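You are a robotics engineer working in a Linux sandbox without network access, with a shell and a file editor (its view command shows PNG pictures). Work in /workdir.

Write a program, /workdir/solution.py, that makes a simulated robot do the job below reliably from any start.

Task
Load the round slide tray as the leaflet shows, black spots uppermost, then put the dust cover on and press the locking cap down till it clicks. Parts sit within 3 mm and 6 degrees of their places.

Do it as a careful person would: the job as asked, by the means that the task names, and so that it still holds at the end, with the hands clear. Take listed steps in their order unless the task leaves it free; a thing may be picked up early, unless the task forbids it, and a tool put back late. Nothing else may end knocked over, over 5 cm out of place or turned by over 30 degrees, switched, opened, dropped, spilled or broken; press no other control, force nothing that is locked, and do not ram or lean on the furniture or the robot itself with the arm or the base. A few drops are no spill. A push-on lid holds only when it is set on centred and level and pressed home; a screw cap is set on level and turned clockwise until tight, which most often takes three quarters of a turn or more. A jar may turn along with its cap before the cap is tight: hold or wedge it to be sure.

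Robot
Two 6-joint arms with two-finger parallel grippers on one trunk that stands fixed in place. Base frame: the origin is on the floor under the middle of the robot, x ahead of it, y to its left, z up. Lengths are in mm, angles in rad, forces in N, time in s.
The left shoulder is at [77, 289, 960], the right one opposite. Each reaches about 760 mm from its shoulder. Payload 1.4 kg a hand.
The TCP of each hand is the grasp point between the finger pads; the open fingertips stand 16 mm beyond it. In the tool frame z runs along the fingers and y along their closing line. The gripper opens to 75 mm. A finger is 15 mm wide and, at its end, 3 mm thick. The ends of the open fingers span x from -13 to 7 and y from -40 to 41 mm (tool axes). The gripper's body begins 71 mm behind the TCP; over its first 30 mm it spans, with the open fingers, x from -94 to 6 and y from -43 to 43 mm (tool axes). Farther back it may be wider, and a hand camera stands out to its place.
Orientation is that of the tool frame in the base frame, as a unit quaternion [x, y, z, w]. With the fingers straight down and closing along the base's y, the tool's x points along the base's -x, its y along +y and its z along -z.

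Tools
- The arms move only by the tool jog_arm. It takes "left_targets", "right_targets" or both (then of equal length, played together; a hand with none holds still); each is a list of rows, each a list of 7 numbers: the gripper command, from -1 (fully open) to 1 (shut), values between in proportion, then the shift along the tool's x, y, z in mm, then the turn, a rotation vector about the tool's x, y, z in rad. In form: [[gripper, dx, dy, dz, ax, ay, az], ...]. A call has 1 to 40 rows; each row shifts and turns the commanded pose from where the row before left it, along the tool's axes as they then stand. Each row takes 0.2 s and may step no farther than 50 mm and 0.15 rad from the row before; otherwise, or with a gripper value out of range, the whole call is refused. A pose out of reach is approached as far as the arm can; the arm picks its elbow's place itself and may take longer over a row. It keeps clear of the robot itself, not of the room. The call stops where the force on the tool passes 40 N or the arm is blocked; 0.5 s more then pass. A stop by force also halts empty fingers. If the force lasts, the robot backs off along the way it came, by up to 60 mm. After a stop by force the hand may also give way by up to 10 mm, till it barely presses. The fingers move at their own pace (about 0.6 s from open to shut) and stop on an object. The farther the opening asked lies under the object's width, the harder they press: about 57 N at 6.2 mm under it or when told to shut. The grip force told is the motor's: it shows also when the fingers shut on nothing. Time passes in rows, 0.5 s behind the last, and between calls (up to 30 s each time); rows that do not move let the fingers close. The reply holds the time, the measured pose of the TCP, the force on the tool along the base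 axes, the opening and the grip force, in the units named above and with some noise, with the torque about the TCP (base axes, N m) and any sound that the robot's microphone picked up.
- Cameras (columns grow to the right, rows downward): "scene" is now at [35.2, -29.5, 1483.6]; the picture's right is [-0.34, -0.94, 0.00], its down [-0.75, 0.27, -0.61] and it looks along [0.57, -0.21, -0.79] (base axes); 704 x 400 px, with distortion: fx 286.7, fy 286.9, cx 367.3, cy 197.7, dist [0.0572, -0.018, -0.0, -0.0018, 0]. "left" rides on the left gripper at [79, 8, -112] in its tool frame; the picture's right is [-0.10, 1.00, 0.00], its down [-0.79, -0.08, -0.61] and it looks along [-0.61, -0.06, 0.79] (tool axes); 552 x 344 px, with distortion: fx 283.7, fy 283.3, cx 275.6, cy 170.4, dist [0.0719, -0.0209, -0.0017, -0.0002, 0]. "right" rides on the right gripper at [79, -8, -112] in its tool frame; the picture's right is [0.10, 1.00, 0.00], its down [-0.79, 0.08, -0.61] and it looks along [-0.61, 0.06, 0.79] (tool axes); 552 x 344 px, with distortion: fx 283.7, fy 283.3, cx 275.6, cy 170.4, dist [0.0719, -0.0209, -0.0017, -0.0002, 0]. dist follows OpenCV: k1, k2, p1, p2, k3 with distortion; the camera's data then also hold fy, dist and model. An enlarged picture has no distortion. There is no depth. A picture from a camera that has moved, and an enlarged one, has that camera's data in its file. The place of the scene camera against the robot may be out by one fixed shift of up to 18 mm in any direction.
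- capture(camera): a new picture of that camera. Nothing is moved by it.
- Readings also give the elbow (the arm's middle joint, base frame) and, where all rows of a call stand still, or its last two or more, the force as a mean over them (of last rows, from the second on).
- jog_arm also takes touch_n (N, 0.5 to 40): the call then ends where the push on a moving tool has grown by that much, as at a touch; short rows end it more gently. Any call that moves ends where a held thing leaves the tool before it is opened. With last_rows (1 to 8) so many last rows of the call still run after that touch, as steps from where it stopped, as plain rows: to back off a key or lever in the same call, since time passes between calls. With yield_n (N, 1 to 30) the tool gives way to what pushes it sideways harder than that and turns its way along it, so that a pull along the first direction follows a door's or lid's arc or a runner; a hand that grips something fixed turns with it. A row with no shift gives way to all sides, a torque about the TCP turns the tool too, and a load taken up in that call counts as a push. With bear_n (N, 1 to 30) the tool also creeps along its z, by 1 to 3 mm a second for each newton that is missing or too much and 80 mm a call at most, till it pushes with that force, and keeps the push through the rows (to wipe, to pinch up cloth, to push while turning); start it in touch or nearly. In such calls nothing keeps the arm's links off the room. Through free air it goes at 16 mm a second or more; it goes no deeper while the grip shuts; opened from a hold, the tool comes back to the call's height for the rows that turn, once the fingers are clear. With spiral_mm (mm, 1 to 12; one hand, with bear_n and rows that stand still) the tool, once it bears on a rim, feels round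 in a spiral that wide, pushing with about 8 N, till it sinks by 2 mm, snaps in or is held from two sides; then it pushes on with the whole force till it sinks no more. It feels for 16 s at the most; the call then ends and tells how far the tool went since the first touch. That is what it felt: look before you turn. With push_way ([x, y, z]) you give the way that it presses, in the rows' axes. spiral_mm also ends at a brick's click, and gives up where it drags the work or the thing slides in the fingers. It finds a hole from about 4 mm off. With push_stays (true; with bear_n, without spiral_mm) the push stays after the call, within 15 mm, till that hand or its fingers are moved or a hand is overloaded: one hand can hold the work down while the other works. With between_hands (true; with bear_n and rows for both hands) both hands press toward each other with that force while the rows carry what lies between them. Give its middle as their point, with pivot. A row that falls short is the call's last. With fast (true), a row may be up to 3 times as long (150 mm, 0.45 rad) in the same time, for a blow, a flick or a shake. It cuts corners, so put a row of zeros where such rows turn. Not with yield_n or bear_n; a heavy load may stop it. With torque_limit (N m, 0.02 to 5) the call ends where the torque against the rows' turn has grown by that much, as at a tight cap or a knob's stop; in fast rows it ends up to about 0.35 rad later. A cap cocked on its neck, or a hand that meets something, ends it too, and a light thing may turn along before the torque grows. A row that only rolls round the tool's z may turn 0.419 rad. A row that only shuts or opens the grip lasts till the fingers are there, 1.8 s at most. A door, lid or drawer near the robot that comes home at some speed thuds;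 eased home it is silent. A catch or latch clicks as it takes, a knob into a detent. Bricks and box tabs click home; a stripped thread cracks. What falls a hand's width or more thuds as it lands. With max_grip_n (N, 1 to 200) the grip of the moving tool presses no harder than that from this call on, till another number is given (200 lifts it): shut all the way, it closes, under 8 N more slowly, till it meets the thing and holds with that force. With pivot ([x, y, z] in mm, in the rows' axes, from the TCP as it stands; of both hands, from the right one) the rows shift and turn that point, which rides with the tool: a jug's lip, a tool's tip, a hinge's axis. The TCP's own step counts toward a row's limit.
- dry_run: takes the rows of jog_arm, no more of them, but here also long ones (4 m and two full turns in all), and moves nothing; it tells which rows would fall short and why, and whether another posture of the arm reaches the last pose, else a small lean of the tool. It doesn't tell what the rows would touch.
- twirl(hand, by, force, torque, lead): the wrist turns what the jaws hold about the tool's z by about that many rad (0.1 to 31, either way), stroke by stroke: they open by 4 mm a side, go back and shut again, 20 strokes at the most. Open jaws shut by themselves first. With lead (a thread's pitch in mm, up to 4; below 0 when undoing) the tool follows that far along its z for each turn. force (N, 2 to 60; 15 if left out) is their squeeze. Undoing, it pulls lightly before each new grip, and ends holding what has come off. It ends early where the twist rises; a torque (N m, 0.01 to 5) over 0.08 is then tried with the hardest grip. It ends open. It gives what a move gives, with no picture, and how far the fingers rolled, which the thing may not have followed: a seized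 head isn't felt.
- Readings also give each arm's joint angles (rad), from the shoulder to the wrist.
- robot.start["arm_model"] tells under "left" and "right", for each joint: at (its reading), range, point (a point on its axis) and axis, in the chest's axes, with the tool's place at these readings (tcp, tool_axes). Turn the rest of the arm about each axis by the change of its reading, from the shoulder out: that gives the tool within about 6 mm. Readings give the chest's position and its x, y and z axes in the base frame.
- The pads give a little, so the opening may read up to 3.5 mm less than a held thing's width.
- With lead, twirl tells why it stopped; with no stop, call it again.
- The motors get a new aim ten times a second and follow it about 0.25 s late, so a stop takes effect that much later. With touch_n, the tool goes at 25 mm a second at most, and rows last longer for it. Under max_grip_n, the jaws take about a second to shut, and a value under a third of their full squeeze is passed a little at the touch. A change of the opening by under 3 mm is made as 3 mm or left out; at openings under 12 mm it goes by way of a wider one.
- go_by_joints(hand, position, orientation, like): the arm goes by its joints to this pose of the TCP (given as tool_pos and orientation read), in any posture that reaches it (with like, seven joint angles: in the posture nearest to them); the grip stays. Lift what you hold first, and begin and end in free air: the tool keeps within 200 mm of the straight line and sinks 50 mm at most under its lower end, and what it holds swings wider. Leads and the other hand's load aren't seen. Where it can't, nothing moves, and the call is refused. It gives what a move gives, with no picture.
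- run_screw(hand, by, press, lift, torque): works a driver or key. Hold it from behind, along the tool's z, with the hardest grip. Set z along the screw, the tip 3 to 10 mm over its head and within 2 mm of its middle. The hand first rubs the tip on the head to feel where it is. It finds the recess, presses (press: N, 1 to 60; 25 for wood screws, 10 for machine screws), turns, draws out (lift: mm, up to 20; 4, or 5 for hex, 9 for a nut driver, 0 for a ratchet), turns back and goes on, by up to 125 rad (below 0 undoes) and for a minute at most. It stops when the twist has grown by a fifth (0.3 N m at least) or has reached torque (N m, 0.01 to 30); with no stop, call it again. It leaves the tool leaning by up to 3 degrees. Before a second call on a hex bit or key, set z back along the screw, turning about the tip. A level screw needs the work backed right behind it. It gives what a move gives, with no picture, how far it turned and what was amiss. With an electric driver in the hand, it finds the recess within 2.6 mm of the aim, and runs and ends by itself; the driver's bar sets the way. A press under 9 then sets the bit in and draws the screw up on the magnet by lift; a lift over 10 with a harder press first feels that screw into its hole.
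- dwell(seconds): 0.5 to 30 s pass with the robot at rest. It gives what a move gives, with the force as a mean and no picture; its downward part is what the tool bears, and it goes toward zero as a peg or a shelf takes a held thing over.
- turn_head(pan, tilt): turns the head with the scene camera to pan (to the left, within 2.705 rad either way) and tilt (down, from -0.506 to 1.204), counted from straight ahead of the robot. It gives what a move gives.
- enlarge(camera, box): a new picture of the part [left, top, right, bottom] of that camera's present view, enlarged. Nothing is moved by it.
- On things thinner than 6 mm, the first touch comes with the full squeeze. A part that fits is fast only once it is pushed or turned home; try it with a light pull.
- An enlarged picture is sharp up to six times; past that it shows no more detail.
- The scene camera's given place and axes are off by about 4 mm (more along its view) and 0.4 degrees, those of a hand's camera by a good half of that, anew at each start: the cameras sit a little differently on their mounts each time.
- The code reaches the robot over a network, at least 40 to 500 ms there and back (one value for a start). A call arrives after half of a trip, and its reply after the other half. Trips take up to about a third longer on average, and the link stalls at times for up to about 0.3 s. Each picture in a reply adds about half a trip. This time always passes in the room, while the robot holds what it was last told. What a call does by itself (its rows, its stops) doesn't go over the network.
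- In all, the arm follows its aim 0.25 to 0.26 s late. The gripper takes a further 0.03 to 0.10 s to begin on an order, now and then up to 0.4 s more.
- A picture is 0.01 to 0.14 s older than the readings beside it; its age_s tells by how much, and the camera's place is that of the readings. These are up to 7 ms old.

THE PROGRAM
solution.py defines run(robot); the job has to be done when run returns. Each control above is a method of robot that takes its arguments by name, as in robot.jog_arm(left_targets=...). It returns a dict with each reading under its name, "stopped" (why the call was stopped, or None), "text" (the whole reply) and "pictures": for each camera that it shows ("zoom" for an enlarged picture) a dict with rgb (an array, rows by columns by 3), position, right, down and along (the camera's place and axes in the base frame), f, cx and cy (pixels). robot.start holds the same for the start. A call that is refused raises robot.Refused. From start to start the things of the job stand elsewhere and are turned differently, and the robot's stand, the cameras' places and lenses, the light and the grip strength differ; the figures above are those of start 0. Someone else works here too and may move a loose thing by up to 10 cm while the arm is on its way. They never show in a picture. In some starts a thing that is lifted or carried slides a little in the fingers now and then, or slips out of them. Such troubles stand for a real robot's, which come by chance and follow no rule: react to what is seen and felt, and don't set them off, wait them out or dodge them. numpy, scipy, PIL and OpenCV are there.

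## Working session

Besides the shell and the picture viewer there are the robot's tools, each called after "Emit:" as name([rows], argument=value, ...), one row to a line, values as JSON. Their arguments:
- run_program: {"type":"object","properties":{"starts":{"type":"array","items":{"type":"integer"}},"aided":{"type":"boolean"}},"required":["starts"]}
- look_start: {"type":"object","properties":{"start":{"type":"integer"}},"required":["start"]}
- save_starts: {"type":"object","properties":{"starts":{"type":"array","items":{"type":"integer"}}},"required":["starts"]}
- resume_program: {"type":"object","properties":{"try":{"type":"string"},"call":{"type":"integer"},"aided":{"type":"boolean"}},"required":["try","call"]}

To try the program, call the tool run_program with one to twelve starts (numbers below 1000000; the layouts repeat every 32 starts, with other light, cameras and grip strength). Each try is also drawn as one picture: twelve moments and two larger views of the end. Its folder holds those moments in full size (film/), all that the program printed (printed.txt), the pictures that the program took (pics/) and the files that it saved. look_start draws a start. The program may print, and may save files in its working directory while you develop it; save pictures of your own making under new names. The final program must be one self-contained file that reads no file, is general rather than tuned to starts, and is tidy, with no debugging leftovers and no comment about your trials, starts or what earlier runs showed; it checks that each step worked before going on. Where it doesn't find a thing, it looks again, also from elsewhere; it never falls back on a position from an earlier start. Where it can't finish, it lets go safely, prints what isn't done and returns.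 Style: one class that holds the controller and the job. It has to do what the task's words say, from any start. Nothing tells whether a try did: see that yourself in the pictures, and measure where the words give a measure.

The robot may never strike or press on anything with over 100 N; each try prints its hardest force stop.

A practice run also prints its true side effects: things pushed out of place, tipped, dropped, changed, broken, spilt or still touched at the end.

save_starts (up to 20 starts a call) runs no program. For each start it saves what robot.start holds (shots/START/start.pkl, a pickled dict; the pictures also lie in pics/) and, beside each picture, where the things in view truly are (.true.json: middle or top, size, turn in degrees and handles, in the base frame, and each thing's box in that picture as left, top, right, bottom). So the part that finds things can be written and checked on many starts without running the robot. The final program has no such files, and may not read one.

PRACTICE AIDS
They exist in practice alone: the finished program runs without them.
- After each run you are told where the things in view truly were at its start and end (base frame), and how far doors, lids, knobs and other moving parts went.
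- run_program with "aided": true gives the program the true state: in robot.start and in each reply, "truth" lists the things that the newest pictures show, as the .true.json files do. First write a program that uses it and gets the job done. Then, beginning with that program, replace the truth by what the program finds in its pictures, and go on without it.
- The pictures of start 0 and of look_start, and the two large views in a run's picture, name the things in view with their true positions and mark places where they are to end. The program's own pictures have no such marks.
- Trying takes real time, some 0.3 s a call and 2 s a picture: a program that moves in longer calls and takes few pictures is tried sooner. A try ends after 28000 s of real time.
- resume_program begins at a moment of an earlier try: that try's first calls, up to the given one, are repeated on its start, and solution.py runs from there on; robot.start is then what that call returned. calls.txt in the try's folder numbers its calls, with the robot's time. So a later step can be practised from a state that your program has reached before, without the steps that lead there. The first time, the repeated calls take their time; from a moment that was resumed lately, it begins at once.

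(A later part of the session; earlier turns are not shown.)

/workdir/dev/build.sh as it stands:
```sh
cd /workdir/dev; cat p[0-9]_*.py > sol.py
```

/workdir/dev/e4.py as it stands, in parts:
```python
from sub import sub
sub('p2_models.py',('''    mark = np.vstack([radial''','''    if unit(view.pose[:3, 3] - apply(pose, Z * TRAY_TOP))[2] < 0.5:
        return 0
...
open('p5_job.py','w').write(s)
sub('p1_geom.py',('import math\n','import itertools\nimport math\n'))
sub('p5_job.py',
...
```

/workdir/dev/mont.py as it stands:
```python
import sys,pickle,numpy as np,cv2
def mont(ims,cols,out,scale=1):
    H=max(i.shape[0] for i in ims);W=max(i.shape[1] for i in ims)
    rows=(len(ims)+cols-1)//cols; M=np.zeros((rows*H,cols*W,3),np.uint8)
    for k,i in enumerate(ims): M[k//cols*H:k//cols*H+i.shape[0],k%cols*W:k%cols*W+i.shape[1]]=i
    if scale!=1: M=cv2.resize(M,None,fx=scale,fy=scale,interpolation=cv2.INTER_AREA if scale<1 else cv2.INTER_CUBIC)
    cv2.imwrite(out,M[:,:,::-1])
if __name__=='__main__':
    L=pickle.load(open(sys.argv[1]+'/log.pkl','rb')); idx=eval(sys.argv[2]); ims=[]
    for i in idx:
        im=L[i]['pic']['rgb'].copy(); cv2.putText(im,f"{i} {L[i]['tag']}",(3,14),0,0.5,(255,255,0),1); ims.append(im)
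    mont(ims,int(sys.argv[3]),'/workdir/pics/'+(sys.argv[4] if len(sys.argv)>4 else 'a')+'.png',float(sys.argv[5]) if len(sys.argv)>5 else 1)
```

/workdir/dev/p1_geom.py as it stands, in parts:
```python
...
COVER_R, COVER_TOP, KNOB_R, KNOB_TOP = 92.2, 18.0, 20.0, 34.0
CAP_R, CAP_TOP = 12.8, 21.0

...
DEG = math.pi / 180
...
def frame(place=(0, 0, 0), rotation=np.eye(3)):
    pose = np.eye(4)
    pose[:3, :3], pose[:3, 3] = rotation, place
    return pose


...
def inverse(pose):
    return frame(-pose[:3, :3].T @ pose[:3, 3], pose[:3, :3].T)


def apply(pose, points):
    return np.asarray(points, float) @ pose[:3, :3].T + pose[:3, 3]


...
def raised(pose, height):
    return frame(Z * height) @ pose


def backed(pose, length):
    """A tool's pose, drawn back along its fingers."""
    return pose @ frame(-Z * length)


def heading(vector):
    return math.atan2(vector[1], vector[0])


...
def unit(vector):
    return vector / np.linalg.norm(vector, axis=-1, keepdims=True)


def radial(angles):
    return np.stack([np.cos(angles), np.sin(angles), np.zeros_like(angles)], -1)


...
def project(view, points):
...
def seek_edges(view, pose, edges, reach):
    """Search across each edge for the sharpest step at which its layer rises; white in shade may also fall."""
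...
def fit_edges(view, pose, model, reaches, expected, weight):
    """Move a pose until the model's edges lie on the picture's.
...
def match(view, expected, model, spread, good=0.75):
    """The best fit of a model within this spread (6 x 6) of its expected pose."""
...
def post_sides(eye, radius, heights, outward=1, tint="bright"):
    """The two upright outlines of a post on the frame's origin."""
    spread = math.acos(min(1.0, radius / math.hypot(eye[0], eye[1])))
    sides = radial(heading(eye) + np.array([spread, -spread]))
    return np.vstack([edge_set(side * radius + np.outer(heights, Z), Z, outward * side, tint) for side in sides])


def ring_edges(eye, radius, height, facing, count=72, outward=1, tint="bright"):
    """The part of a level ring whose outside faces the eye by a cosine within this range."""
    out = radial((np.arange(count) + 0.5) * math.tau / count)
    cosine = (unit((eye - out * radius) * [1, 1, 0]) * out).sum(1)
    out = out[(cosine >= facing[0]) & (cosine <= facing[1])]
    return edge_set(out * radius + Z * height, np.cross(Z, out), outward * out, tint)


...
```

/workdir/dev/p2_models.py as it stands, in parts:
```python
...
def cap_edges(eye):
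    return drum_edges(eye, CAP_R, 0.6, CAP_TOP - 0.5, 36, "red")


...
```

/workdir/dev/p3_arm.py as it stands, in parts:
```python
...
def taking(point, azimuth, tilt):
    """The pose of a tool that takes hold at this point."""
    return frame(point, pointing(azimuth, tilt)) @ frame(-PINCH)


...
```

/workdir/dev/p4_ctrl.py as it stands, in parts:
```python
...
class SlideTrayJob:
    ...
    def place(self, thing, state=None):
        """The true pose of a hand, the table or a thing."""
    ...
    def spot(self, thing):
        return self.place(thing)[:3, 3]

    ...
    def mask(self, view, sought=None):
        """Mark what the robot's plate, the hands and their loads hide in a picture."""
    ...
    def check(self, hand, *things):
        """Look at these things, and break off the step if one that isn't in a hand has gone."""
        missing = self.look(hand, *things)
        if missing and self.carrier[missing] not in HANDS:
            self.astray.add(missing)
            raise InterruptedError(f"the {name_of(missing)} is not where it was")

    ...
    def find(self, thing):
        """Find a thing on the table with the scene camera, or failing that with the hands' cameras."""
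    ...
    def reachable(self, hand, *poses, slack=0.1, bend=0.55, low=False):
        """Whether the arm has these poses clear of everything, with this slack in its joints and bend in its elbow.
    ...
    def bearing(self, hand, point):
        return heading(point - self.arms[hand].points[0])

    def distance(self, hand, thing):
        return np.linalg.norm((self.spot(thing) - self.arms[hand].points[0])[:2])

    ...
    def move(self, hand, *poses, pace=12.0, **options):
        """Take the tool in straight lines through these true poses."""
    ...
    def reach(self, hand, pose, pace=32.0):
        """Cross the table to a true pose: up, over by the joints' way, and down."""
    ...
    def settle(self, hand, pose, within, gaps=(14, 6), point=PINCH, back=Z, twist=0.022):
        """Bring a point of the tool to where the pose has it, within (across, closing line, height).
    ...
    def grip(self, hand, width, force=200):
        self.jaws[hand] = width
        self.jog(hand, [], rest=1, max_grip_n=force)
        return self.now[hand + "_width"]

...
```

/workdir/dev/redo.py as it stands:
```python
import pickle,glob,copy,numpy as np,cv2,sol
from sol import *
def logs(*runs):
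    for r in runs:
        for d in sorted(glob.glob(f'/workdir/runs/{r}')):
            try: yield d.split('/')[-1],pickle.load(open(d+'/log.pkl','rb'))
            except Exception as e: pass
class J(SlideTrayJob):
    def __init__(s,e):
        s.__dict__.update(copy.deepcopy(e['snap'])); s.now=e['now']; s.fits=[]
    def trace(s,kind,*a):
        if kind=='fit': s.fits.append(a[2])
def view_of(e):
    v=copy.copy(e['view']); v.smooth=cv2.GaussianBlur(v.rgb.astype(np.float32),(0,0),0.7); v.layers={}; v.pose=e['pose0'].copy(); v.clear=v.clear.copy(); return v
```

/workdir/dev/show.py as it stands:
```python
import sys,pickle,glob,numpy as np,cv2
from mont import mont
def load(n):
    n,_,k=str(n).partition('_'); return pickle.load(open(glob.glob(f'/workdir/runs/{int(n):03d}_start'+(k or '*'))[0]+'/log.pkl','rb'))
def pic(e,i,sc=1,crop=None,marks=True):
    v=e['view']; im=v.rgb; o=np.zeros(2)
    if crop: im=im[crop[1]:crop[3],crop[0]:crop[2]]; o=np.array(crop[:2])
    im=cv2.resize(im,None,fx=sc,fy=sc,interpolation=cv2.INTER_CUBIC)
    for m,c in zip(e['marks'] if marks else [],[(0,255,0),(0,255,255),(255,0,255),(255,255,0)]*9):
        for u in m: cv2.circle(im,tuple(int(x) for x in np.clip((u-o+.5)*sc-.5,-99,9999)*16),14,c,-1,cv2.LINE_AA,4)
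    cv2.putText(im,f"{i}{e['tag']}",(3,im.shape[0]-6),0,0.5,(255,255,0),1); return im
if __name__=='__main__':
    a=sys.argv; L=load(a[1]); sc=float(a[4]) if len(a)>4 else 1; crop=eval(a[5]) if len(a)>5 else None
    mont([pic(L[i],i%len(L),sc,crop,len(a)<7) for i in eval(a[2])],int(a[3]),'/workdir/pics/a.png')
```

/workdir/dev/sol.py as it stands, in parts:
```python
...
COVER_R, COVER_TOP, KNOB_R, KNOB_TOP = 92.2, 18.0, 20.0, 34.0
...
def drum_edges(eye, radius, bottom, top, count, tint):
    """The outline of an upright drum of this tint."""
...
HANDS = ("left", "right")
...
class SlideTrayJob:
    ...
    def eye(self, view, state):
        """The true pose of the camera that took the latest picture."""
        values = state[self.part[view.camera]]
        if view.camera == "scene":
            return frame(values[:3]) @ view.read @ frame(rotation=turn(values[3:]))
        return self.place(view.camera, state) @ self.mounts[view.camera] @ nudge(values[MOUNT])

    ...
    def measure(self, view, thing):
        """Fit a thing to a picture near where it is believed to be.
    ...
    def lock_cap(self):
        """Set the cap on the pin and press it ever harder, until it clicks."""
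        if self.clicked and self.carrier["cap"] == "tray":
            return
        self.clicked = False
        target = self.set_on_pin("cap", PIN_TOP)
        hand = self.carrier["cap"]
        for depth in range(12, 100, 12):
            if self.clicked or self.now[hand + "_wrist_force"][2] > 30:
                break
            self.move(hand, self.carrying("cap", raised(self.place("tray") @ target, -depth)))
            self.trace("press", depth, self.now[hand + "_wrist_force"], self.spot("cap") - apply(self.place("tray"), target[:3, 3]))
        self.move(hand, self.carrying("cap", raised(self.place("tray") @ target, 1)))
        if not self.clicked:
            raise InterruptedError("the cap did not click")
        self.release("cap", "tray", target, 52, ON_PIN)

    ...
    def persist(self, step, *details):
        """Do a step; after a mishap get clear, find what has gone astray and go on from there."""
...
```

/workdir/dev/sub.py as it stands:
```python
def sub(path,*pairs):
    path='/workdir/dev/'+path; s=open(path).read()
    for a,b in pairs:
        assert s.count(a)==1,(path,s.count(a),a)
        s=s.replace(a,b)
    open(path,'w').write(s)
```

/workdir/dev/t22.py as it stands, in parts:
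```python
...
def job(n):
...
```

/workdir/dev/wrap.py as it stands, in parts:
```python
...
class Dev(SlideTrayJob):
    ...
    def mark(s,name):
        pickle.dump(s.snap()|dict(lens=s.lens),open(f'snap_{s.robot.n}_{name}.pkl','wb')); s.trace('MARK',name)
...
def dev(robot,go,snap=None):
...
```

View /workdir/pics/a.png

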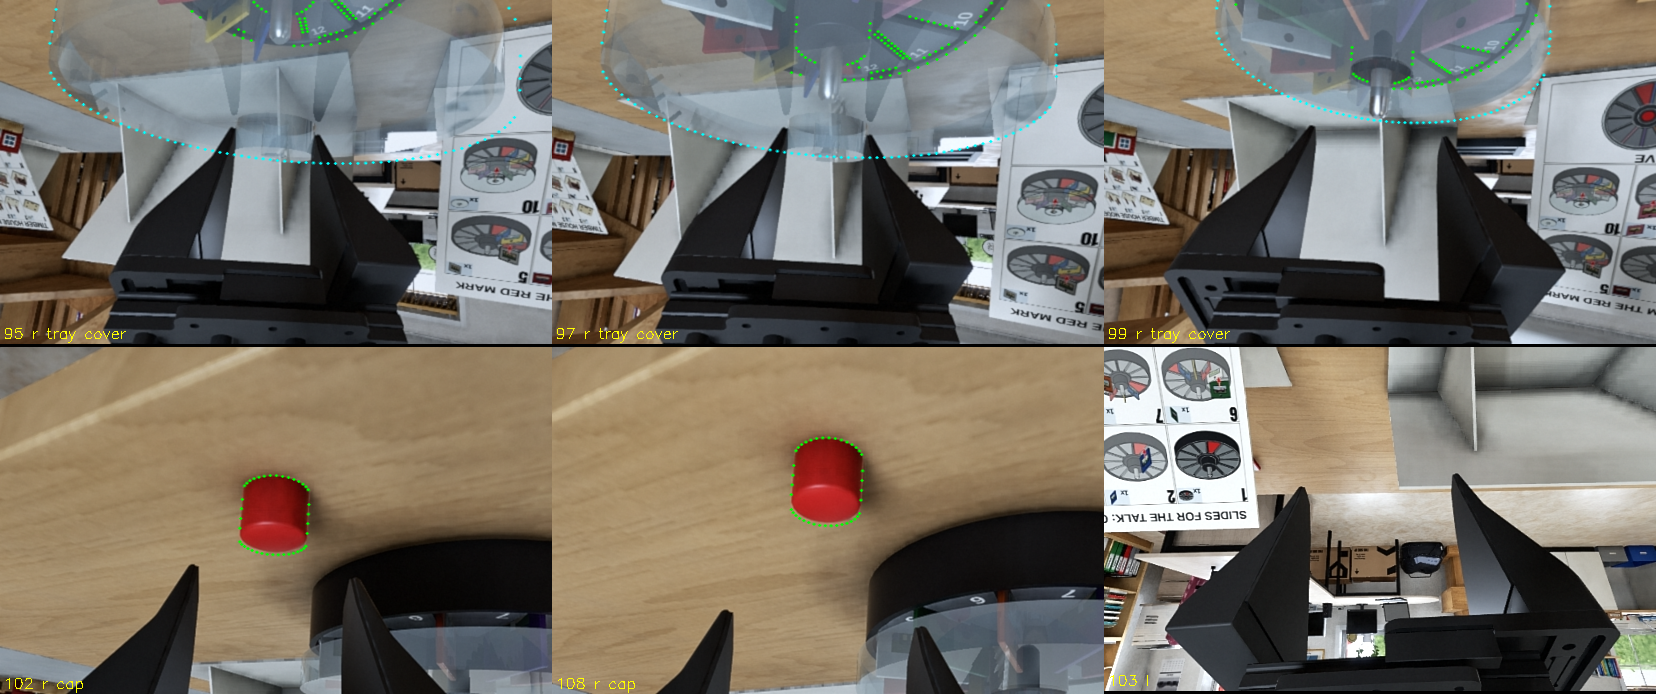

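```bash
cd /workdir/dev; python3 t22.py > /tmp/t22.txt 2>&1 & python3 - <<'E'
from show import *
L=load('32_6')
ims=[pic(L[102],102,7,(225,115,325,215)),pic(L[108],108,7,(228,85,328,185))]
mont(ims,2,'/workdir/pics/a.png')
E
wait; cat /tmp/t22.txt
```

```text
0 [None, ('r', 40), ('r', 97, 55), ('r', -97, 55)] r30 r30 r30 r30 r30 r30 r30 r30 9.3
1 [('r', 55), ('r', 30), ('r', 97, 35), ('r', -97, 35)] r25 r25 r25 r15 r25 r25 r20 r25 7.4
2 [('r', 20), ('r', 25), ('r', 97, 35), ('r', -97, 35)] l25 l25 l25 l25 l25 l25 l25 l25 3.7
3 [('r', 15), ('r', 15), ('r', 97, 15), ('r', -97, 15)] l25 l25 l25 l25 l25 l25 l25 l25 3.8
4 [('r', 15), ('r', 15), ('r', 97, 15), ('r', -97, 15)] l35 l30 l30 l30 l30 l30 l30 l30 3.8
5 [('r', 15), ('r', 30), ('r', 97, 15), ('r', -97, 15)] l25 l25 l30 l25 l30 l25 l25 l25 4.3
6 [None, ('r', 40), ('r', 97, 55), ('r', -97, 55)] r30 r30 r30 r35 r30 r30 r35 r30 10.4
7 [('r', 15), ('r', 15), ('r', 97, 15), ('r', -97, 15)] r35 l30 r30 l40 l30 r35 l30 r40 5.1
8 [('r', 15), ('r', 45), ('r', 97, 15), ('r', -97, 15)] r35 l35 r30 l35 r40 r35 l35 r40 6.9
9 [('r', 20), ('r', 20), ('r', 97, 25), ('r', -97, 25)] l50 l45 l45 l45 l45 l45 l45 l45 4.7
10 [('r', 15), ('r', 20), ('r', 97, 15), ('r', -97, 15)] l25 l25 l25 l25 l25 l25 l25 l25 4.0
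11 [('r', 20), ('r', 20), ('r', 97, 25), ('r', -97, 25)] l40 l40 l40 l40 l40 l40 l50 l40 3.5
12 [('r', 15), ('r', 15), ('r', 97, 25), ('r', -97, 25)] r50 l35 r50 l35 l35 r50 l35 l35 3.2
13 [('r', 15), ('r', 15), ('r', 97, 15), ('r', -97, 15)] l25 l25 r30 l25 l25 l30 l25 l25 3.2
14 [('r', 15), ('r', 15), ('r', 97, 15), ('r', -97, 15)] l25 l25 l25 l25 l25 l25 l25 l25 3.3
15 [None, ('r', 15), ('r', 97, 15), ('r', -97, 15)] l35 l40 l35 l55 l35 l30 l50 l30 3.4
```

View /workdir/pics/a.png

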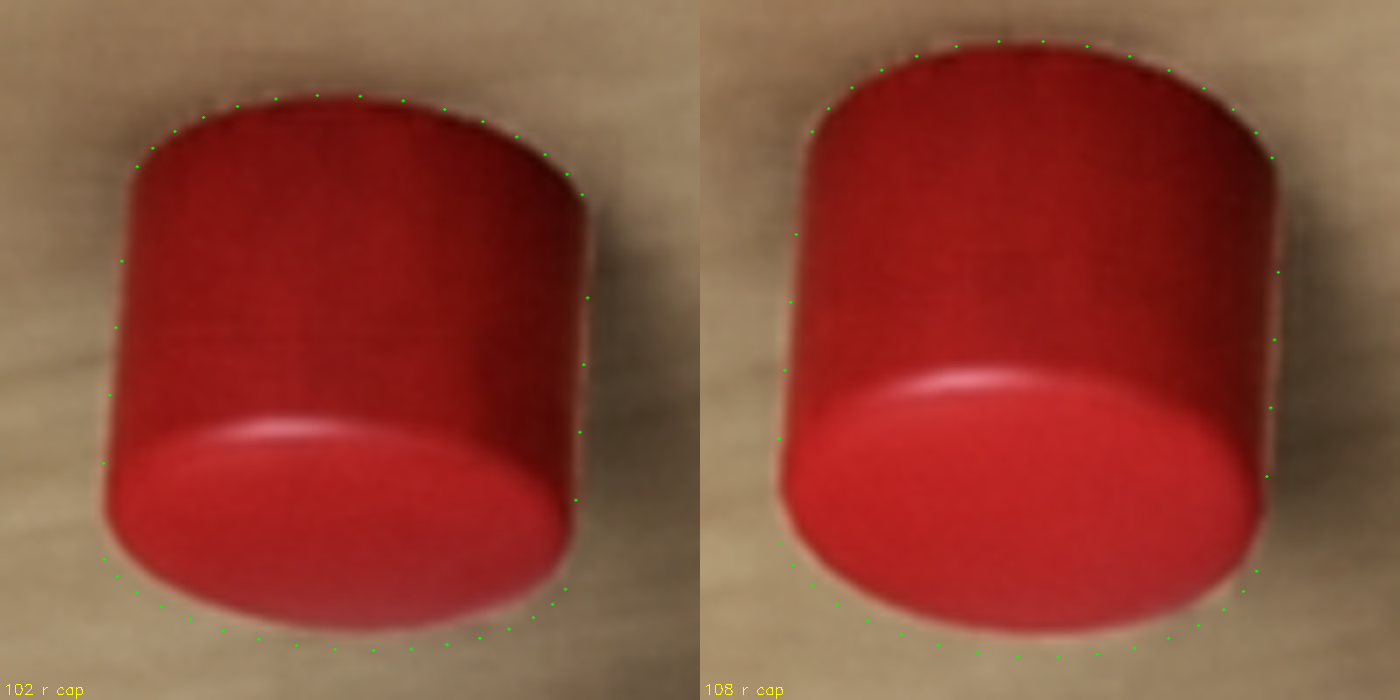

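```bash
cd /workdir/dev; cat > t35.py <<'E'
from redo import *
import itertools
S=[]
for name,L in logs('029_*','031_*','032_*'):
    for i,e in enumerate(L):
        if 'cap' in e['tag'].split() and e['view'].camera!='scene':
            j=J(e); v=view_of(e)
            if 'cap' not in j.carrier: continue
            j.mask(v,'cap'); 
            f=match(v,j.place('cap'),cap_edges,np.diag([4,4,4,.02,.02,1e-3])**2)
            if f.share>.5 and v.f[0]/np.linalg.norm(v.pose[:3,3]-f.pose[:3,3])>1.5: S.append((v,f.pose,j.carrier['cap']))
print(len(S))
def model(R,H,e,b,eb):
    def m(eye):
        hs=np.linspace(b,H,6)[1:-1]
        far,near=((H,R-e),(b,R-eb)) if eye[2]>H else ((b,R-eb),(H,R-e))
        return np.vstack([ring_edges(eye,far[1],far[0],(-1,-.15),36,-1,'red'),ring_edges(eye,near[1],near[0],(.15,1),36,-1,'red'),post_sides(eye,R,hs,-1,'red')])
    return m
W=np.linalg.inv(np.diag([3,3,3,.015,.015,1e-3])**2)
def score(p):
    m=model(*p); out=[]
    for v,pose,_ in S:
        f=fit_edges(v,pose,m,(4,3,2),pose,W)
        ed=m(apply(inverse(f.pose),v.pose[:3,3])); t,n,found,seen=seek_edges(v,f.pose,ed,3)
        r=((project(v,apply(f.pose,ed[:,:3]))-t)*n).sum(1)[found]
        out.append((f.share,np.mean(np.minimum(np.abs(r-np.median(r)),1.5)),np.median(r),np.linalg.norm(f.pose[:3,3]-pose[:3,3])))
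    return np.mean(out,0).round(3),np.min(np.array(out)[:,0]).round(2)
print(score((12.8,20.5,0,.6,0)))
for R,H,e,b in itertools.product((12.5,13),(19,19.5,20),(0.3,.7),(0,)): print((R,H,e,b),score((R,H,e,b,0)))
E
python3 t35.py
```

```text
45
(array([ 0.898,  0.328, -0.054,  1.034]), np.float64(0.65))
(12.5, 19, 0.3, 0) (array([0.904, 0.299, 0.395, 3.834]), np.float64(0.68))
(12.5, 19, 0.7, 0) (array([0.849, 0.368, 0.461, 4.235]), np.float64(0.52))
(12.5, 19.5, 0.3, 0) (array([0.914, 0.311, 0.3  , 2.615]), np.float64(0.68))
(12.5, 19.5, 0.7, 0) (array([0.898, 0.323, 0.364, 3.46 ]), np.float64(0.65))
(12.5, 20, 0.3, 0) (array([0.887, 0.362, 0.17 , 1.448]), np.float64(0.6))
(12.5, 20, 0.7, 0) (array([0.889, 0.35 , 0.257, 2.259]), np.float64(0.6))
(13, 19, 0.3, 0) (array([0.878, 0.333, 0.06 , 1.481]), np.float64(0.65))
(13, 19, 0.7, 0) (array([0.865, 0.368, 0.168, 2.327]), np.float64(0.68))
(13, 19.5, 0.3, 0) (array([ 0.899,  0.302, -0.047,  0.929]), np.float64(0.68))
(13, 19.5, 0.7, 0) (array([0.892, 0.329, 0.023, 1.421]), np.float64(0.68))
(13, 20, 0.3, 0) (array([ 0.902,  0.302, -0.128,  1.525]), np.float64(0.65))
(13, 20, 0.7, 0) (array([ 0.897,  0.31 , -0.072,  1.021]), np.float64(0.68))
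```

```bash
cd /workdir; cat runs/03[12]*/trace.txt | grep "gripped \(cap\|cover\|tray\)" | awk '{print $4,$5}' | sort | uniq -c; python3 - <<'E'
import json,glob
for f in glob.glob('/workdir/shots/*/pics/*scene.true.json')[:1]:
    for t in json.load(open(f)) if isinstance(json.load(open(f)),list) else json.load(open(f)).get('things'):
        if t['name'] in('locking cap','dust cover','round slide tray','red slide'): print(t)
E
cd dev; cat >> t35.py <<'E'
E
python3 - <<'E'
import re
s=open('/workdir/dev/t35.py').read()
s=s[:s.index("W=np.linalg")]+'''
def res(p,D):
    m=model(*p); W=np.linalg.inv(np.diag(D)**2); rows=[]
    for v,pose,car in S:
        f=fit_edges(v,pose,m,(4,3,2),pose,W)
        eye=apply(inverse(f.pose),v.pose[:3,3]); ed=m(eye); t,n,found,seen=seek_edges(v,f.pose,ed,4)
        r=((project(v,apply(f.pose,ed[:,:3]))-t)*n).sum(1); sc=v.f[0]/np.linalg.norm(eye)
        side=np.abs(ed[:,5])>.9; top=(ed[:,2]>15)&~side; bot=~side&~top
        rows.append([math.asin(unit(eye-Z*10)[2])/DEG,sc,f.share]+[np.median(r[k&found]) if (k&found).any() else np.nan for k in (side,top,bot)]+[np.std(r[k&found]) for k in (side,top,bot)])
    rows=np.array(rows); return rows[np.argsort(rows[:,0])]
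np.set_printoptions(precision=2,suppress=True,linewidth=190)
print(res((13,19.5,.3,0,0),[3,3,3,.015,.015,1e-3])[::2])
'''
open('/workdir/dev/t35.py','w').write(s)
E
python3 t35.py 2>/dev/null
```

```text
      1 cap 24.2
      1 cap 24.4
      1 cap 24.5
      2 cap 24.6
      1 cap 24.7
      1 cover 0.0
      1 cover 38.2
      1 cover 39.2
      2 cover 39.6
      1 cover 40.5
      1 cover 40.6
      1 cover 41.3
      2 tray 11.3
      1 tray 11.4
      9 tray 11.5
      8 tray 11.6
      2 tray 11.7
{'name': 'round slide tray', 'centre': [466.0, -107.0, 784.0], 'size': [176.0, 176.0, 88.0], 'yaw': 4.0, 'tilt': 0, 'foot_top_z': [740.0, 828.0], 'box': [320, 145, 366, 182]}
{'name': 'red slide', 'centre': [514.0, 71.0, 771.0], 'size': [3.0, 50.0, 50.0], 'yaw': -89.0, 'tilt': 0, 'foot_top_z': [746.0, 796.0], 'box': [284, 149, 292, 169]}
{'name': 'dust cover', 'centre': [447.0, -388.0, 757.0], 'size': [185.0, 185.0, 34.0], 'yaw': 17.0, 'tilt': 0, 'foot_top_z': [740.0, 774.0], 'box': [397, 114, 451, 162]}
{'name': 'locking cap', 'centre': [320.0, -184.0, 750.0], 'size': [26.0, 26.0, 21.0], 'yaw': -154.0, 'tilt': 0, 'foot_top_z': [740.0, 761.0], 'box': [380, 182, 388, 192]}
45
[[ 9.43  1.92  0.75  0.04  0.18 -0.02  0.61  1.01  0.13]
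 [16.27  1.77  0.7  -0.26 -0.62 -0.15  1.13  1.09  0.14]
 [17.13  1.77  0.72 -0.06 -0.84 -0.23  0.73  1.31  0.26]
 [18.04  2.53  0.82  0.48 -0.15  0.16  0.75  0.7   0.16]
 [18.31  1.8   0.78 -0.3  -0.72 -0.09  0.92  1.43  0.13]
 [18.91  1.85  0.9  -0.24 -0.04 -0.02  1.17  1.11  0.13]
 [25.27  2.42  0.97 -0.   -0.25  0.02  0.2   1.22  0.16]
 [26.36  2.4   1.   -0.24 -0.02  0.    0.17  0.36  0.17]
 [27.81  1.75  0.97  0.11 -0.03 -0.04  0.87  0.66  0.17]
 [30.01  2.43  0.97 -0.13 -0.13 -0.02  0.14  1.24  0.13]
 [31.58  2.41  1.   -0.36 -0.07 -0.05  0.33  0.15  0.1 ]
 [31.86  2.4   1.   -0.27 -0.1  -0.01  0.22  0.19  0.2 ]
 [32.38  1.79  0.95 -0.34  0.04  0.02  1.3   0.2   0.13]
 [34.32  2.39  1.   -0.15  0.03 -0.03  0.15  0.18  0.16]
 [37.13  1.75  0.9  -0.43 -0.02 -0.03  0.73  0.29  0.14]
 [40.83  2.38  1.   -0.28 -0.16 -0.03  0.12  0.28  0.19]
 [41.33  2.41  1.   -0.15  0.04  0.03  0.29  0.17  0.18]
 [41.56  1.73  0.93  0.03 -0.02 -0.02  1.17  0.42  0.1 ]
 [49.56  2.39  1.   -0.41 -0.02 -0.02  0.22  0.22  0.16]
 [50.33  2.41  0.88 -0.55 -0.   -0.    0.56  0.21  0.19]
 [50.98  2.4   0.88 -0.6   0.04  0.03  0.4   0.22  0.21]
 [59.22  2.4   0.9   0.23 -0.01 -0.04  0.77  0.31  0.29]
 [60.07  2.39  0.9   0.52  0.04 -0.05  0.72  0.48  0.22]]
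```

```bash
cd /workdir/dev; cat > t36.py <<'E'
from redo import *
import sol,itertools
S=[]
for name,L in logs('029_*','031_*','032_*'):
    for i,e in enumerate(L):
        if 'cap' in e['tag'].split() and e['view'].camera!='scene' and 'cap' in e['snap']['carrier'] and 'cap' not in e['snap']['astray']: S.append((e,view_of(e)))
def run(R,H,b):
    sol.cap_edges=lambda eye: drum_edges(eye,R,b,H,36,'red'); G={}
    for e,v in S:
        j=J(e); v.pose=e['pose0'].copy()
        for t in e['tag'].split()[1:]:
            if t=='cap': before=j.place('cap'); n=len(j.fits)
            j.measure(v,t)
        if len(j.fits)>n and j.fits[-1].share>.3: G.setdefault('own' if j.carrier['cap']==v.camera else j.carrier['cap'] if j.carrier['cap'] not in HANDS else 'w',[]).append((j.fits[-1].share,np.linalg.norm((j.fits[-1].pose-before)[:3,3])))
    print(R,H,b,{k:(np.percentile(np.array(g)[:,0],[0,20,50]).round(2).tolist(),np.mean(np.array(g)[:,1]).round(2)) for k,g in G.items()})
run(12.8,20.5,.6)
for R,H,b in itertools.product((12.5,12.75),(19.2,19.8),(0,.4)): run(R,H,b)
E
python3 t36.py | sed 's/np.float64//g'
```

```text
12.8 20.5 0.6 {'table': ([0.52, 0.57, 0.88], (1.86)), 'own': ([0.68, 0.72, 0.82], (2.17)), 'w': ([0.58, 0.72, 0.78], (1.91)), 'tray': ([0.85, 0.98, 0.99], (1.09))}
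12.5 19.2 0 {'table': ([0.57, 0.93, 0.98], (1.43)), 'own': ([0.68, 0.76, 0.88], (0.97)), 'w': ([0.75, 0.81, 0.87], (2.18)), 'tray': ([0.85, 0.98, 1.0], (0.83))}
12.5 19.2 0.4 {'table': ([0.65, 0.92, 0.99], (1.5)), 'own': ([0.68, 0.78, 0.9], (0.87)), 'w': ([0.81, 0.82, 0.87], (2.04)), 'tray': ([0.9, 1.0, 1.0], (0.75))}
12.5 19.8 0 {'table': ([0.7, 0.82, 0.92], (1.73)), 'own': ([0.65, 0.75, 0.9], (1.22)), 'w': ([0.76, 0.79, 0.83], (2.19)), 'tray': ([0.82, 0.97, 0.98], (0.76))}
12.5 19.8 0.4 {'table': ([0.68, 0.92, 0.98], (1.5)), 'own': ([0.68, 0.74, 0.9], (0.97)), 'w': ([0.75, 0.81, 0.87], (2.01)), 'tray': ([0.82, 0.98, 1.0], (0.65))}
12.75 19.2 0 {'table': ([0.72, 0.9, 0.98], (1.77)), 'own': ([0.7, 0.76, 0.9], (1.45)), 'w': ([0.72, 0.78, 0.83], (2.14)), 'tray': ([0.82, 1.0, 1.0], (0.9))}
12.75 19.2 0.4 {'table': ([0.68, 0.88, 0.98], (1.44)), 'own': ([0.7, 0.75, 0.88], (1.13)), 'w': ([0.72, 0.79, 0.83], (1.97)), 'tray': ([0.9, 1.0, 1.0], (0.79))}
12.75 19.8 0 {'table': ([0.59, 0.85, 0.92], (2.29)), 'own': ([0.65, 0.72, 0.88], (1.83)), 'w': ([0.58, 0.76, 0.83], (2.2)), 'tray': ([0.85, 0.98, 0.99], (0.89))}
12.75 19.8 0.4 {'table': ([0.7, 0.9, 0.95], (1.96)), 'own': ([0.65, 0.72, 0.88], (1.54)), 'w': ([0.72, 0.75, 0.83], (1.96)), 'tray': ([0.8, 1.0, 1.0], (0.78))}
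```

```bash
cd /workdir/dev; python3 - <<'E'
from sub import sub
sub('p1_geom.py',('CAP_R, CAP_TOP = 12.8, 21.0','CAP_R, CAP_TOP = 12.5, 20.0'))
sub('p2_models.py',('drum_edges(eye, CAP_R, 0.6, CAP_TOP - 0.5, 36, "red")','drum_edges(eye, CAP_R, 0.4, CAP_TOP - 0.7, 36, "red")'))
E
sh build.sh; cat > t37.py <<'E'
from t22 import *
np.set_printoptions(precision=0,suppress=True,linewidth=190)
for n in range(16):
    j=job(n); print(n,*[(k,j.spot(k)[:2].round().astype(int).tolist()) for k in ('tray','cover','cap','rack')],round(heading(j.place('rack')[:3,0])/DEG))
j=job(15)
for tilt in range(-45,56,10):
    row=[]
    for sw in range(-90,91,15):
        pt=j.spot('cover')+Z*28.5; p=taking(pt,j.bearing('right',pt)+sw*DEG,tilt*DEG); best=-1
        for m in range(0,60,2):
            j.margin=m
            if not j.reachable('right',p,backed(p,50),raised(p,70)): break
            best=m+5
        row.append(best)
    print(tilt,row)
print(j.arms['right'].limits/DEG)
E
python3 t37.py
```

```text
0 ('tray', [635, -96]) ('cover', [799, -282]) ('cap', [533, -191]) ('rack', [402, 54]) 30
1 ('tray', [574, -101]) ('cover', [757, -277]) ('cap', [484, -193]) ('rack', [347, 49]) 24
2 ('tray', [512, -29]) ('cover', [553, -307]) ('cap', [397, -245]) ('rack', [542, 284]) -20
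3 ('tray', [466, -107]) ('cover', [447, -388]) ('cap', [320, -184]) ('rack', [511, 197]) 1
4 ('tray', [496, -119]) ('cover', [521, -457]) ('cap', [573, -272]) ('rack', [526, 162]) -22
5 ('tray', [493, -115]) ('cover', [495, -363]) ('cap', [633, -343]) ('rack', [528, 208]) -14
6 ('tray', [620, -76]) ('cover', [795, -302]) ('cap', [538, -207]) ('rack', [418, 132]) 40
7 ('tray', [483, -157]) ('cover', [459, -449]) ('cap', [304, -270]) ('rack', [467, 160]) 25
8 ('tray', [481, -162]) ('cover', [483, -491]) ('cap', [630, -49]) ('rack', [492, 134]) 26
9 ('tray', [553, -170]) ('cover', [525, -546]) ('cap', [419, -319]) ('rack', [531, 168]) -20
10 ('tray', [441, -117]) ('cover', [411, -366]) ('cap', [590, -184]) ('rack', [497, 236]) 7
11 ('tray', [547, -133]) ('cover', [532, -352]) ('cap', [396, -307]) ('rack', [572, 229]) -1
12 ('tray', [525, -131]) ('cover', [492, -486]) ('cap', [439, -326]) ('rack', [561, 158]) 28
13 ('tray', [378, -191]) ('cover', [478, -460]) ('cap', [564, -172]) ('rack', [522, 122]) 15
14 ('tray', [471, -101]) ('cover', [484, -376]) ('cap', [316, -305]) ('rack', [501, 274]) -29
15 ('tray', [430, -194]) ('cover', [184, -435]) ('cap', [249, -286]) ('rack', [566, 86]) -63
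-45 [-1, -1, -1, -1, -1, -1, -1, -1, -1, -1, -1, -1, -1]
-35 [-1, -1, -1, -1, -1, -1, -1, -1, -1, -1, -1, -1, -1]
-25 [-1, -1, -1, -1, -1, -1, -1, -1, -1, 11, -1, -1, -1]
-15 [-1, -1, -1, -1, -1, -1, 5, 11, 17, 11, -1, -1, -1]
-5 [-1, -1, -1, -1, -1, -1, 5, 11, 15, 13, -1, -1, -1]
5 [-1, -1, -1, -1, -1, -1, -1, -1, -1, -1, -1, -1, -1]
15 [-1, -1, -1, -1, -1, -1, -1, -1, -1, -1, -1, -1, -1]
25 [-1, -1, -1, -1, -1, -1, -1, -1, -1, -1, -1, -1, -1]
35 [-1, -1, -1, -1, -1, -1, -1, -1, -1, -1, -1, -1, -1]
45 [-1, -1, -1, -1, -1, -1, -1, -1, -1, -1, -1, -1, -1]
55 [-1, -1, -1, -1, -1, -1, -1, -1, -1, -1, -1, -1, -1]
[[-148.  173.]
 [ -88.  118.]
 [   2.  175.]
 [ -88.   88.]
 [   2.  178.]
 [-118.  118.]]
```

```bash
cd /workdir/dev; grep -n "plan cover" -B3 -A32 ../runs/032_start15/trace.txt | grep "#\|plan\|grip" | cut -c1-120; python3 show.py 32_15 "[0,89,90,91,92,93]" 2 1.2
```

```text
330-#92 right pink n=28 share=0.90 [ 0.3 -0.2 -0.5] [0.1 0.4 0.1]
333:[324] t=479.3 plan cover right 0.0
334-#93 right cover n=43 share=0.78 [-3.8 -5.5 -0.8] [-0.1 -0.1 -1.1]
335-#94 right cover n=41 share=0.77 [-0.  -2.4  0.6] [-0.   0.1 -4.8]
339-[334] t=499.1 gripped cover 39.6
340-#95 right tray n=149 share=0.80 [-0.1  0.2  1. ] [-0.1  0.1  0.6]
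341-#95 right cover n=35 share=0.69 [-0.5  0.2  1.6] [-1.   0.3 -0. ]
344-#96 left tray n=123 share=0.87 [-1.6 -1.9 -1. ] [-0.1  0.1 -0.1]
345-#96 left cover n=61 share=0.73 [ 1.   0.5 -0.3] [-0.4  0.3 -0. ]
346-#97 right tray n=133 share=0.80 [ 0.9 -0.3 -0.4] [-0.  -0.   0.1]
347-#97 right cover n=43 share=0.81 [-0.2  0.1  0.3] [ 0.  0. -0.]
352-#98 right tray n=97 share=0.75 [-0.   0.2 -0.1] [ 0.1  0.1 -0.1]
354-#99 right tray n=149 share=0.85 [ 0.3 -0.4  0.5] [ 0.1 -0.1  0.1]
355-#99 right cover n=55 share=0.98 [ 0.4 -0.2  0.5] [-0.   0.1  0. ]
356-#100 left tray n=112 share=0.79 [-0.5 -0.   0.2] [-0.  -0.1 -0.3]
357-#100 left cover n=79 share=0.88 [ 0.4 -0.1 -0.5] [-0.   0.1  0. ]
360-[352] t=526.2 plan cap right 15.0
361-#101 right cap n=36 share=0.90 [ 0.5 -0.4 -1.1] [-0.   0.  -0.7]
362-#102 right cap n=37 share=0.90 [ 0.4 -0.1 -1.6] [-0.  -0.  -0.3]
```

View /workdir/runs/032_start15/film.png

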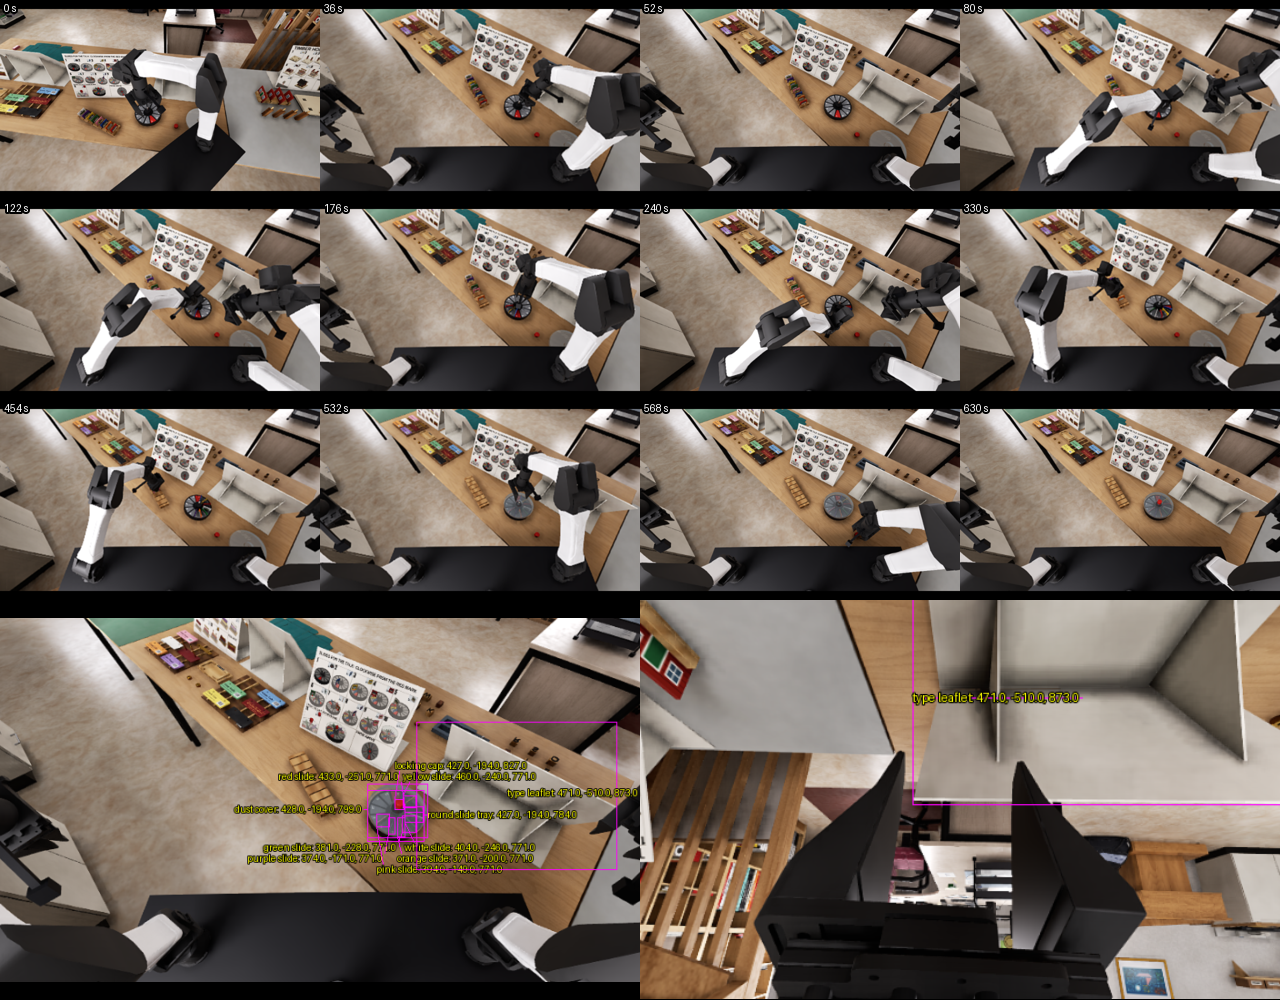

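```bash
cd /workdir; cat > solution.py <<'E'
import sys,re; sys.path.insert(0,'/workdir/dev')
from wrap import *
def go(j):
    j.persist(j.survey); j.mark('surveyed')
    hand='right'
    for depth,L in ((12,30),(22,30),(6,30)) :
        spot=j.spot('cover'); far=j.distance(hand,'cover')>600
        d=-radial(np.array(j.bearing(hand,spot))) if far else unit(np.array([1,.15,0])) if depth!=22 else unit(np.array([-1,-.15,0]))
        c=d if far else unit(np.array([1,.15,0]))
        point=spot+68*c+Z*(COVER_TOP+5); pose=None
        for tilt in sorted(np.arange(-30,60,5),key=abs):
            for sw in sorted(np.arange(-90,91,15),key=abs):
                p=taking(point,j.bearing(hand,point)+sw*DEG,tilt*DEG)
                if pose is None and j.reachable(hand,p,raised(p,50),frame(d*L)@p): pose=p; print('tilt',tilt,'swing',sw)
        j.grip(hand,0,15); j.reach(hand,raised(pose,50)); j.check(hand,'cover')
        j.settle(hand,raised(pose,4),(3,3,2),(12,)); f0=np.array(j.now[hand+'_wrist_force'])
        j.move(hand,raised(pose,-depth),pace=5); print('force',np.array(j.now[hand+'_wrist_force'])-f0,'z',j.spot(hand)-pose[:3,3])
        j.move(hand,frame(d*L*1.5)@raised(pose,-depth),pace=6); print('force',np.array(j.now[hand+'_wrist_force'])-f0,'moved',j.spot(hand)-pose[:3,3])
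        j.move(hand,raised(j.place(hand),70)); j.find('cover'); print('RESULT depth',depth,'cover moved',j.spot('cover')-spot)
def run(robot): dev(robot,go)
E
```

```text
(no output)
```

Emit:
run_program(starts=[15,0])

```text
start 15: the program ran to its end; ended at 121 s after 70 calls; force stops 0; side effects: none; picture: runs/034_start15/film.png
truly, at the start (base frame, mm): round slide tray middle [430.0, -194.0, 784.0], turned -112.0 degrees; blue slide middle [519.0, 61.0, 771.0], turned -153.0 degrees; yellow slide middle [615.0, 111.0, 771.0], turned -153.0 degrees; red slide middle [455.0, 28.0, 771.0], turned -153.0 degrees; white slide middle [678.0, 144.0, 771.0], turned -153.0 degrees; green slide middle [583.0, 95.0, 771.0], turned -153.0 degrees; orange slide middle [487.0, 45.0, 771.0], turned -153.0 degrees; purple slide middle [646.0, 128.0, 771.0], turned -153.0 degrees; pink slide middle [551.0, 78.0, 771.0], turned -153.0 degrees; dust cover middle [184.0, -435.0, 757.0], turned -61.0 degrees; locking cap middle [249.0, -286.0, 750.0], turned 90.0 degrees; type leaflet middle [468.0, -503.0, 873.0], turned 45.0 degrees; slide sorter middle [567.0, 86.0, 751.0], turned -153.0 degrees
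truly, at the end (base frame, mm): round slide tray middle [430.0, -194.0, 784.0], turned -112.0 degrees; blue slide middle [519.0, 61.0, 771.0], turned -153.0 degrees; yellow slide middle [615.0, 111.0, 771.0], turned -153.0 degrees; red slide middle [455.0, 28.0, 771.0], turned -153.0 degrees; white slide middle [678.0, 144.0, 771.0], turned -153.0 degrees; green slide middle [583.0, 95.0, 771.0], turned -153.0 degrees; orange slide middle [487.0, 45.0, 771.0], turned -153.0 degrees; purple slide middle [646.0, 128.0, 771.0], turned -153.0 degrees; pink slide middle [551.0, 78.0, 771.0], turned -153.0 degrees; dust cover middle [204.0, -435.0, 757.0], turned -60.0 degrees; locking cap middle [249.0, -286.0, 750.0], turned 90.0 degrees; type leaflet middle [468.0, -503.0, 873.0], turned 45.0 degrees

start 0: the program ran to its end; ended at 150 s after 71 calls; force stops 0; side effects: none; picture: runs/034_start0/film.png
truly, at the start (base frame, mm): round slide tray middle [635.0, -96.0, 784.0], turned -56.0 degrees; blue slide middle [429.0, 7.0, 771.0], turned -60.0 degrees; yellow slide middle [375.0, 101.0, 771.0], turned -60.0 degrees; red slide middle [465.0, -55.0, 771.0], turned -60.0 degrees; white slide middle [339.0, 163.0, 771.0], turned -60.0 degrees; green slide middle [393.0, 69.0, 771.0], turned -60.0 degrees; orange slide middle [447.0, -24.0, 771.0], turned -60.0 degrees; purple slide middle [357.0, 132.0, 771.0], turned -60.0 degrees; pink slide middle [411.0, 38.0, 771.0], turned -60.0 degrees; dust cover middle [799.0, -282.0, 757.0], turned 28.0 degrees; locking cap middle [533.0, -191.0, 750.0], turned 95.0 degrees; slide sorter middle [402.0, 54.0, 751.0], turned -60.0 degrees; slide leaflet middle [570.0, 330.0, 873.0], turned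 -51.0 degrees
truly, at the end (base frame, mm): round slide tray middle [635.0, -96.0, 784.0], turned -56.0 degrees; blue slide middle [429.0, 7.0, 771.0], turned -60.0 degrees; yellow slide middle [375.0, 101.0, 771.0], turned -60.0 degrees; red slide middle [465.0, -55.0, 771.0], turned -60.0 degrees; white slide middle [339.0, 163.0, 771.0], turned -60.0 degrees; green slide middle [393.0, 69.0, 771.0], turned -60.0 degrees; orange slide middle [447.0, -24.0, 771.0], turned -60.0 degrees; purple slide middle [357.0, 132.0, 771.0], turned -60.0 degrees; pink slide middle [411.0, 38.0, 771.0], turned -60.0 degrees; dust cover middle [800.0, -282.0, 757.0], turned 28.0 degrees; locking cap middle [533.0, -191.0, 750.0], turned 95.0 degrees; blue ticket pad middle [206.0, 532.0, 758.0], turned -45.0 degrees; front cover middle [145.0, 470.0, 756.0], turned -45.0 degrees; ribbed board middle [85.0, 530.0, 747.0], turned -45.0 degrees; box leaflet middle [220.0, 750.0, 873.0], turned 135.0 degrees
```

```bash
cd /workdir; grep -h "tilt\|force\|RESULT\|Error\|TEXT" runs/034_start*/trace.txt | cut -c1-200
```

```text
tilt 50 swing 0
force [-0.9 -0.2  1.6] z [ 7.8 -0.1  1.6]
force [ 1.   0.  -0.9] moved [-43.6  -1.5 -16.4]
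RESULT depth 12 cover moved [ 1.8 -0.6  0.2]
tilt 50 swing 0
force [1.1 0.5 1.6] z [14.   0.5  1.2]
force [-7.   0.1  1.8] moved [-41.2  -1.5 -17.6]
RESULT depth 22 cover moved [ 0.7 -0.6 -0. ]
tilt 50 swing 0
force [-2.7 -0.6 -1.1] z [ 4.  -0.2  2. ]
force [ 1.   0.9 -1.9] moved [-46.7  -1.7 -13.4]
RESULT depth 6 cover moved [ 0.7 -0.5 -0. ]
tilt 0 swing 60
force [-1.8  2.9 15.6] z [0.8 0.4 1.6]
force [-6.5 -1.9  9.6] moved [6.6 3.6 1.9]
RESULT depth 12 cover moved [14.2  0.   0.4]
tilt 0 swing -60
force [-4.4  0.5 24.6] z [ 0.2 -0.6  0.1]
force [ 3.8  1.5 19.7] moved [-5.7 -4.2  0.4]
RESULT depth 22 cover moved [-13.8  -2.8   0. ]
tilt 0 swing 60
force [-0.9  3.3  8.6] z [0.7 0.  1.8]
force [-3.3 -0.6  5. ] moved [23.5  3.7  2.3]
RESULT depth 6 cover moved [19.4  0.6  0.1]
```

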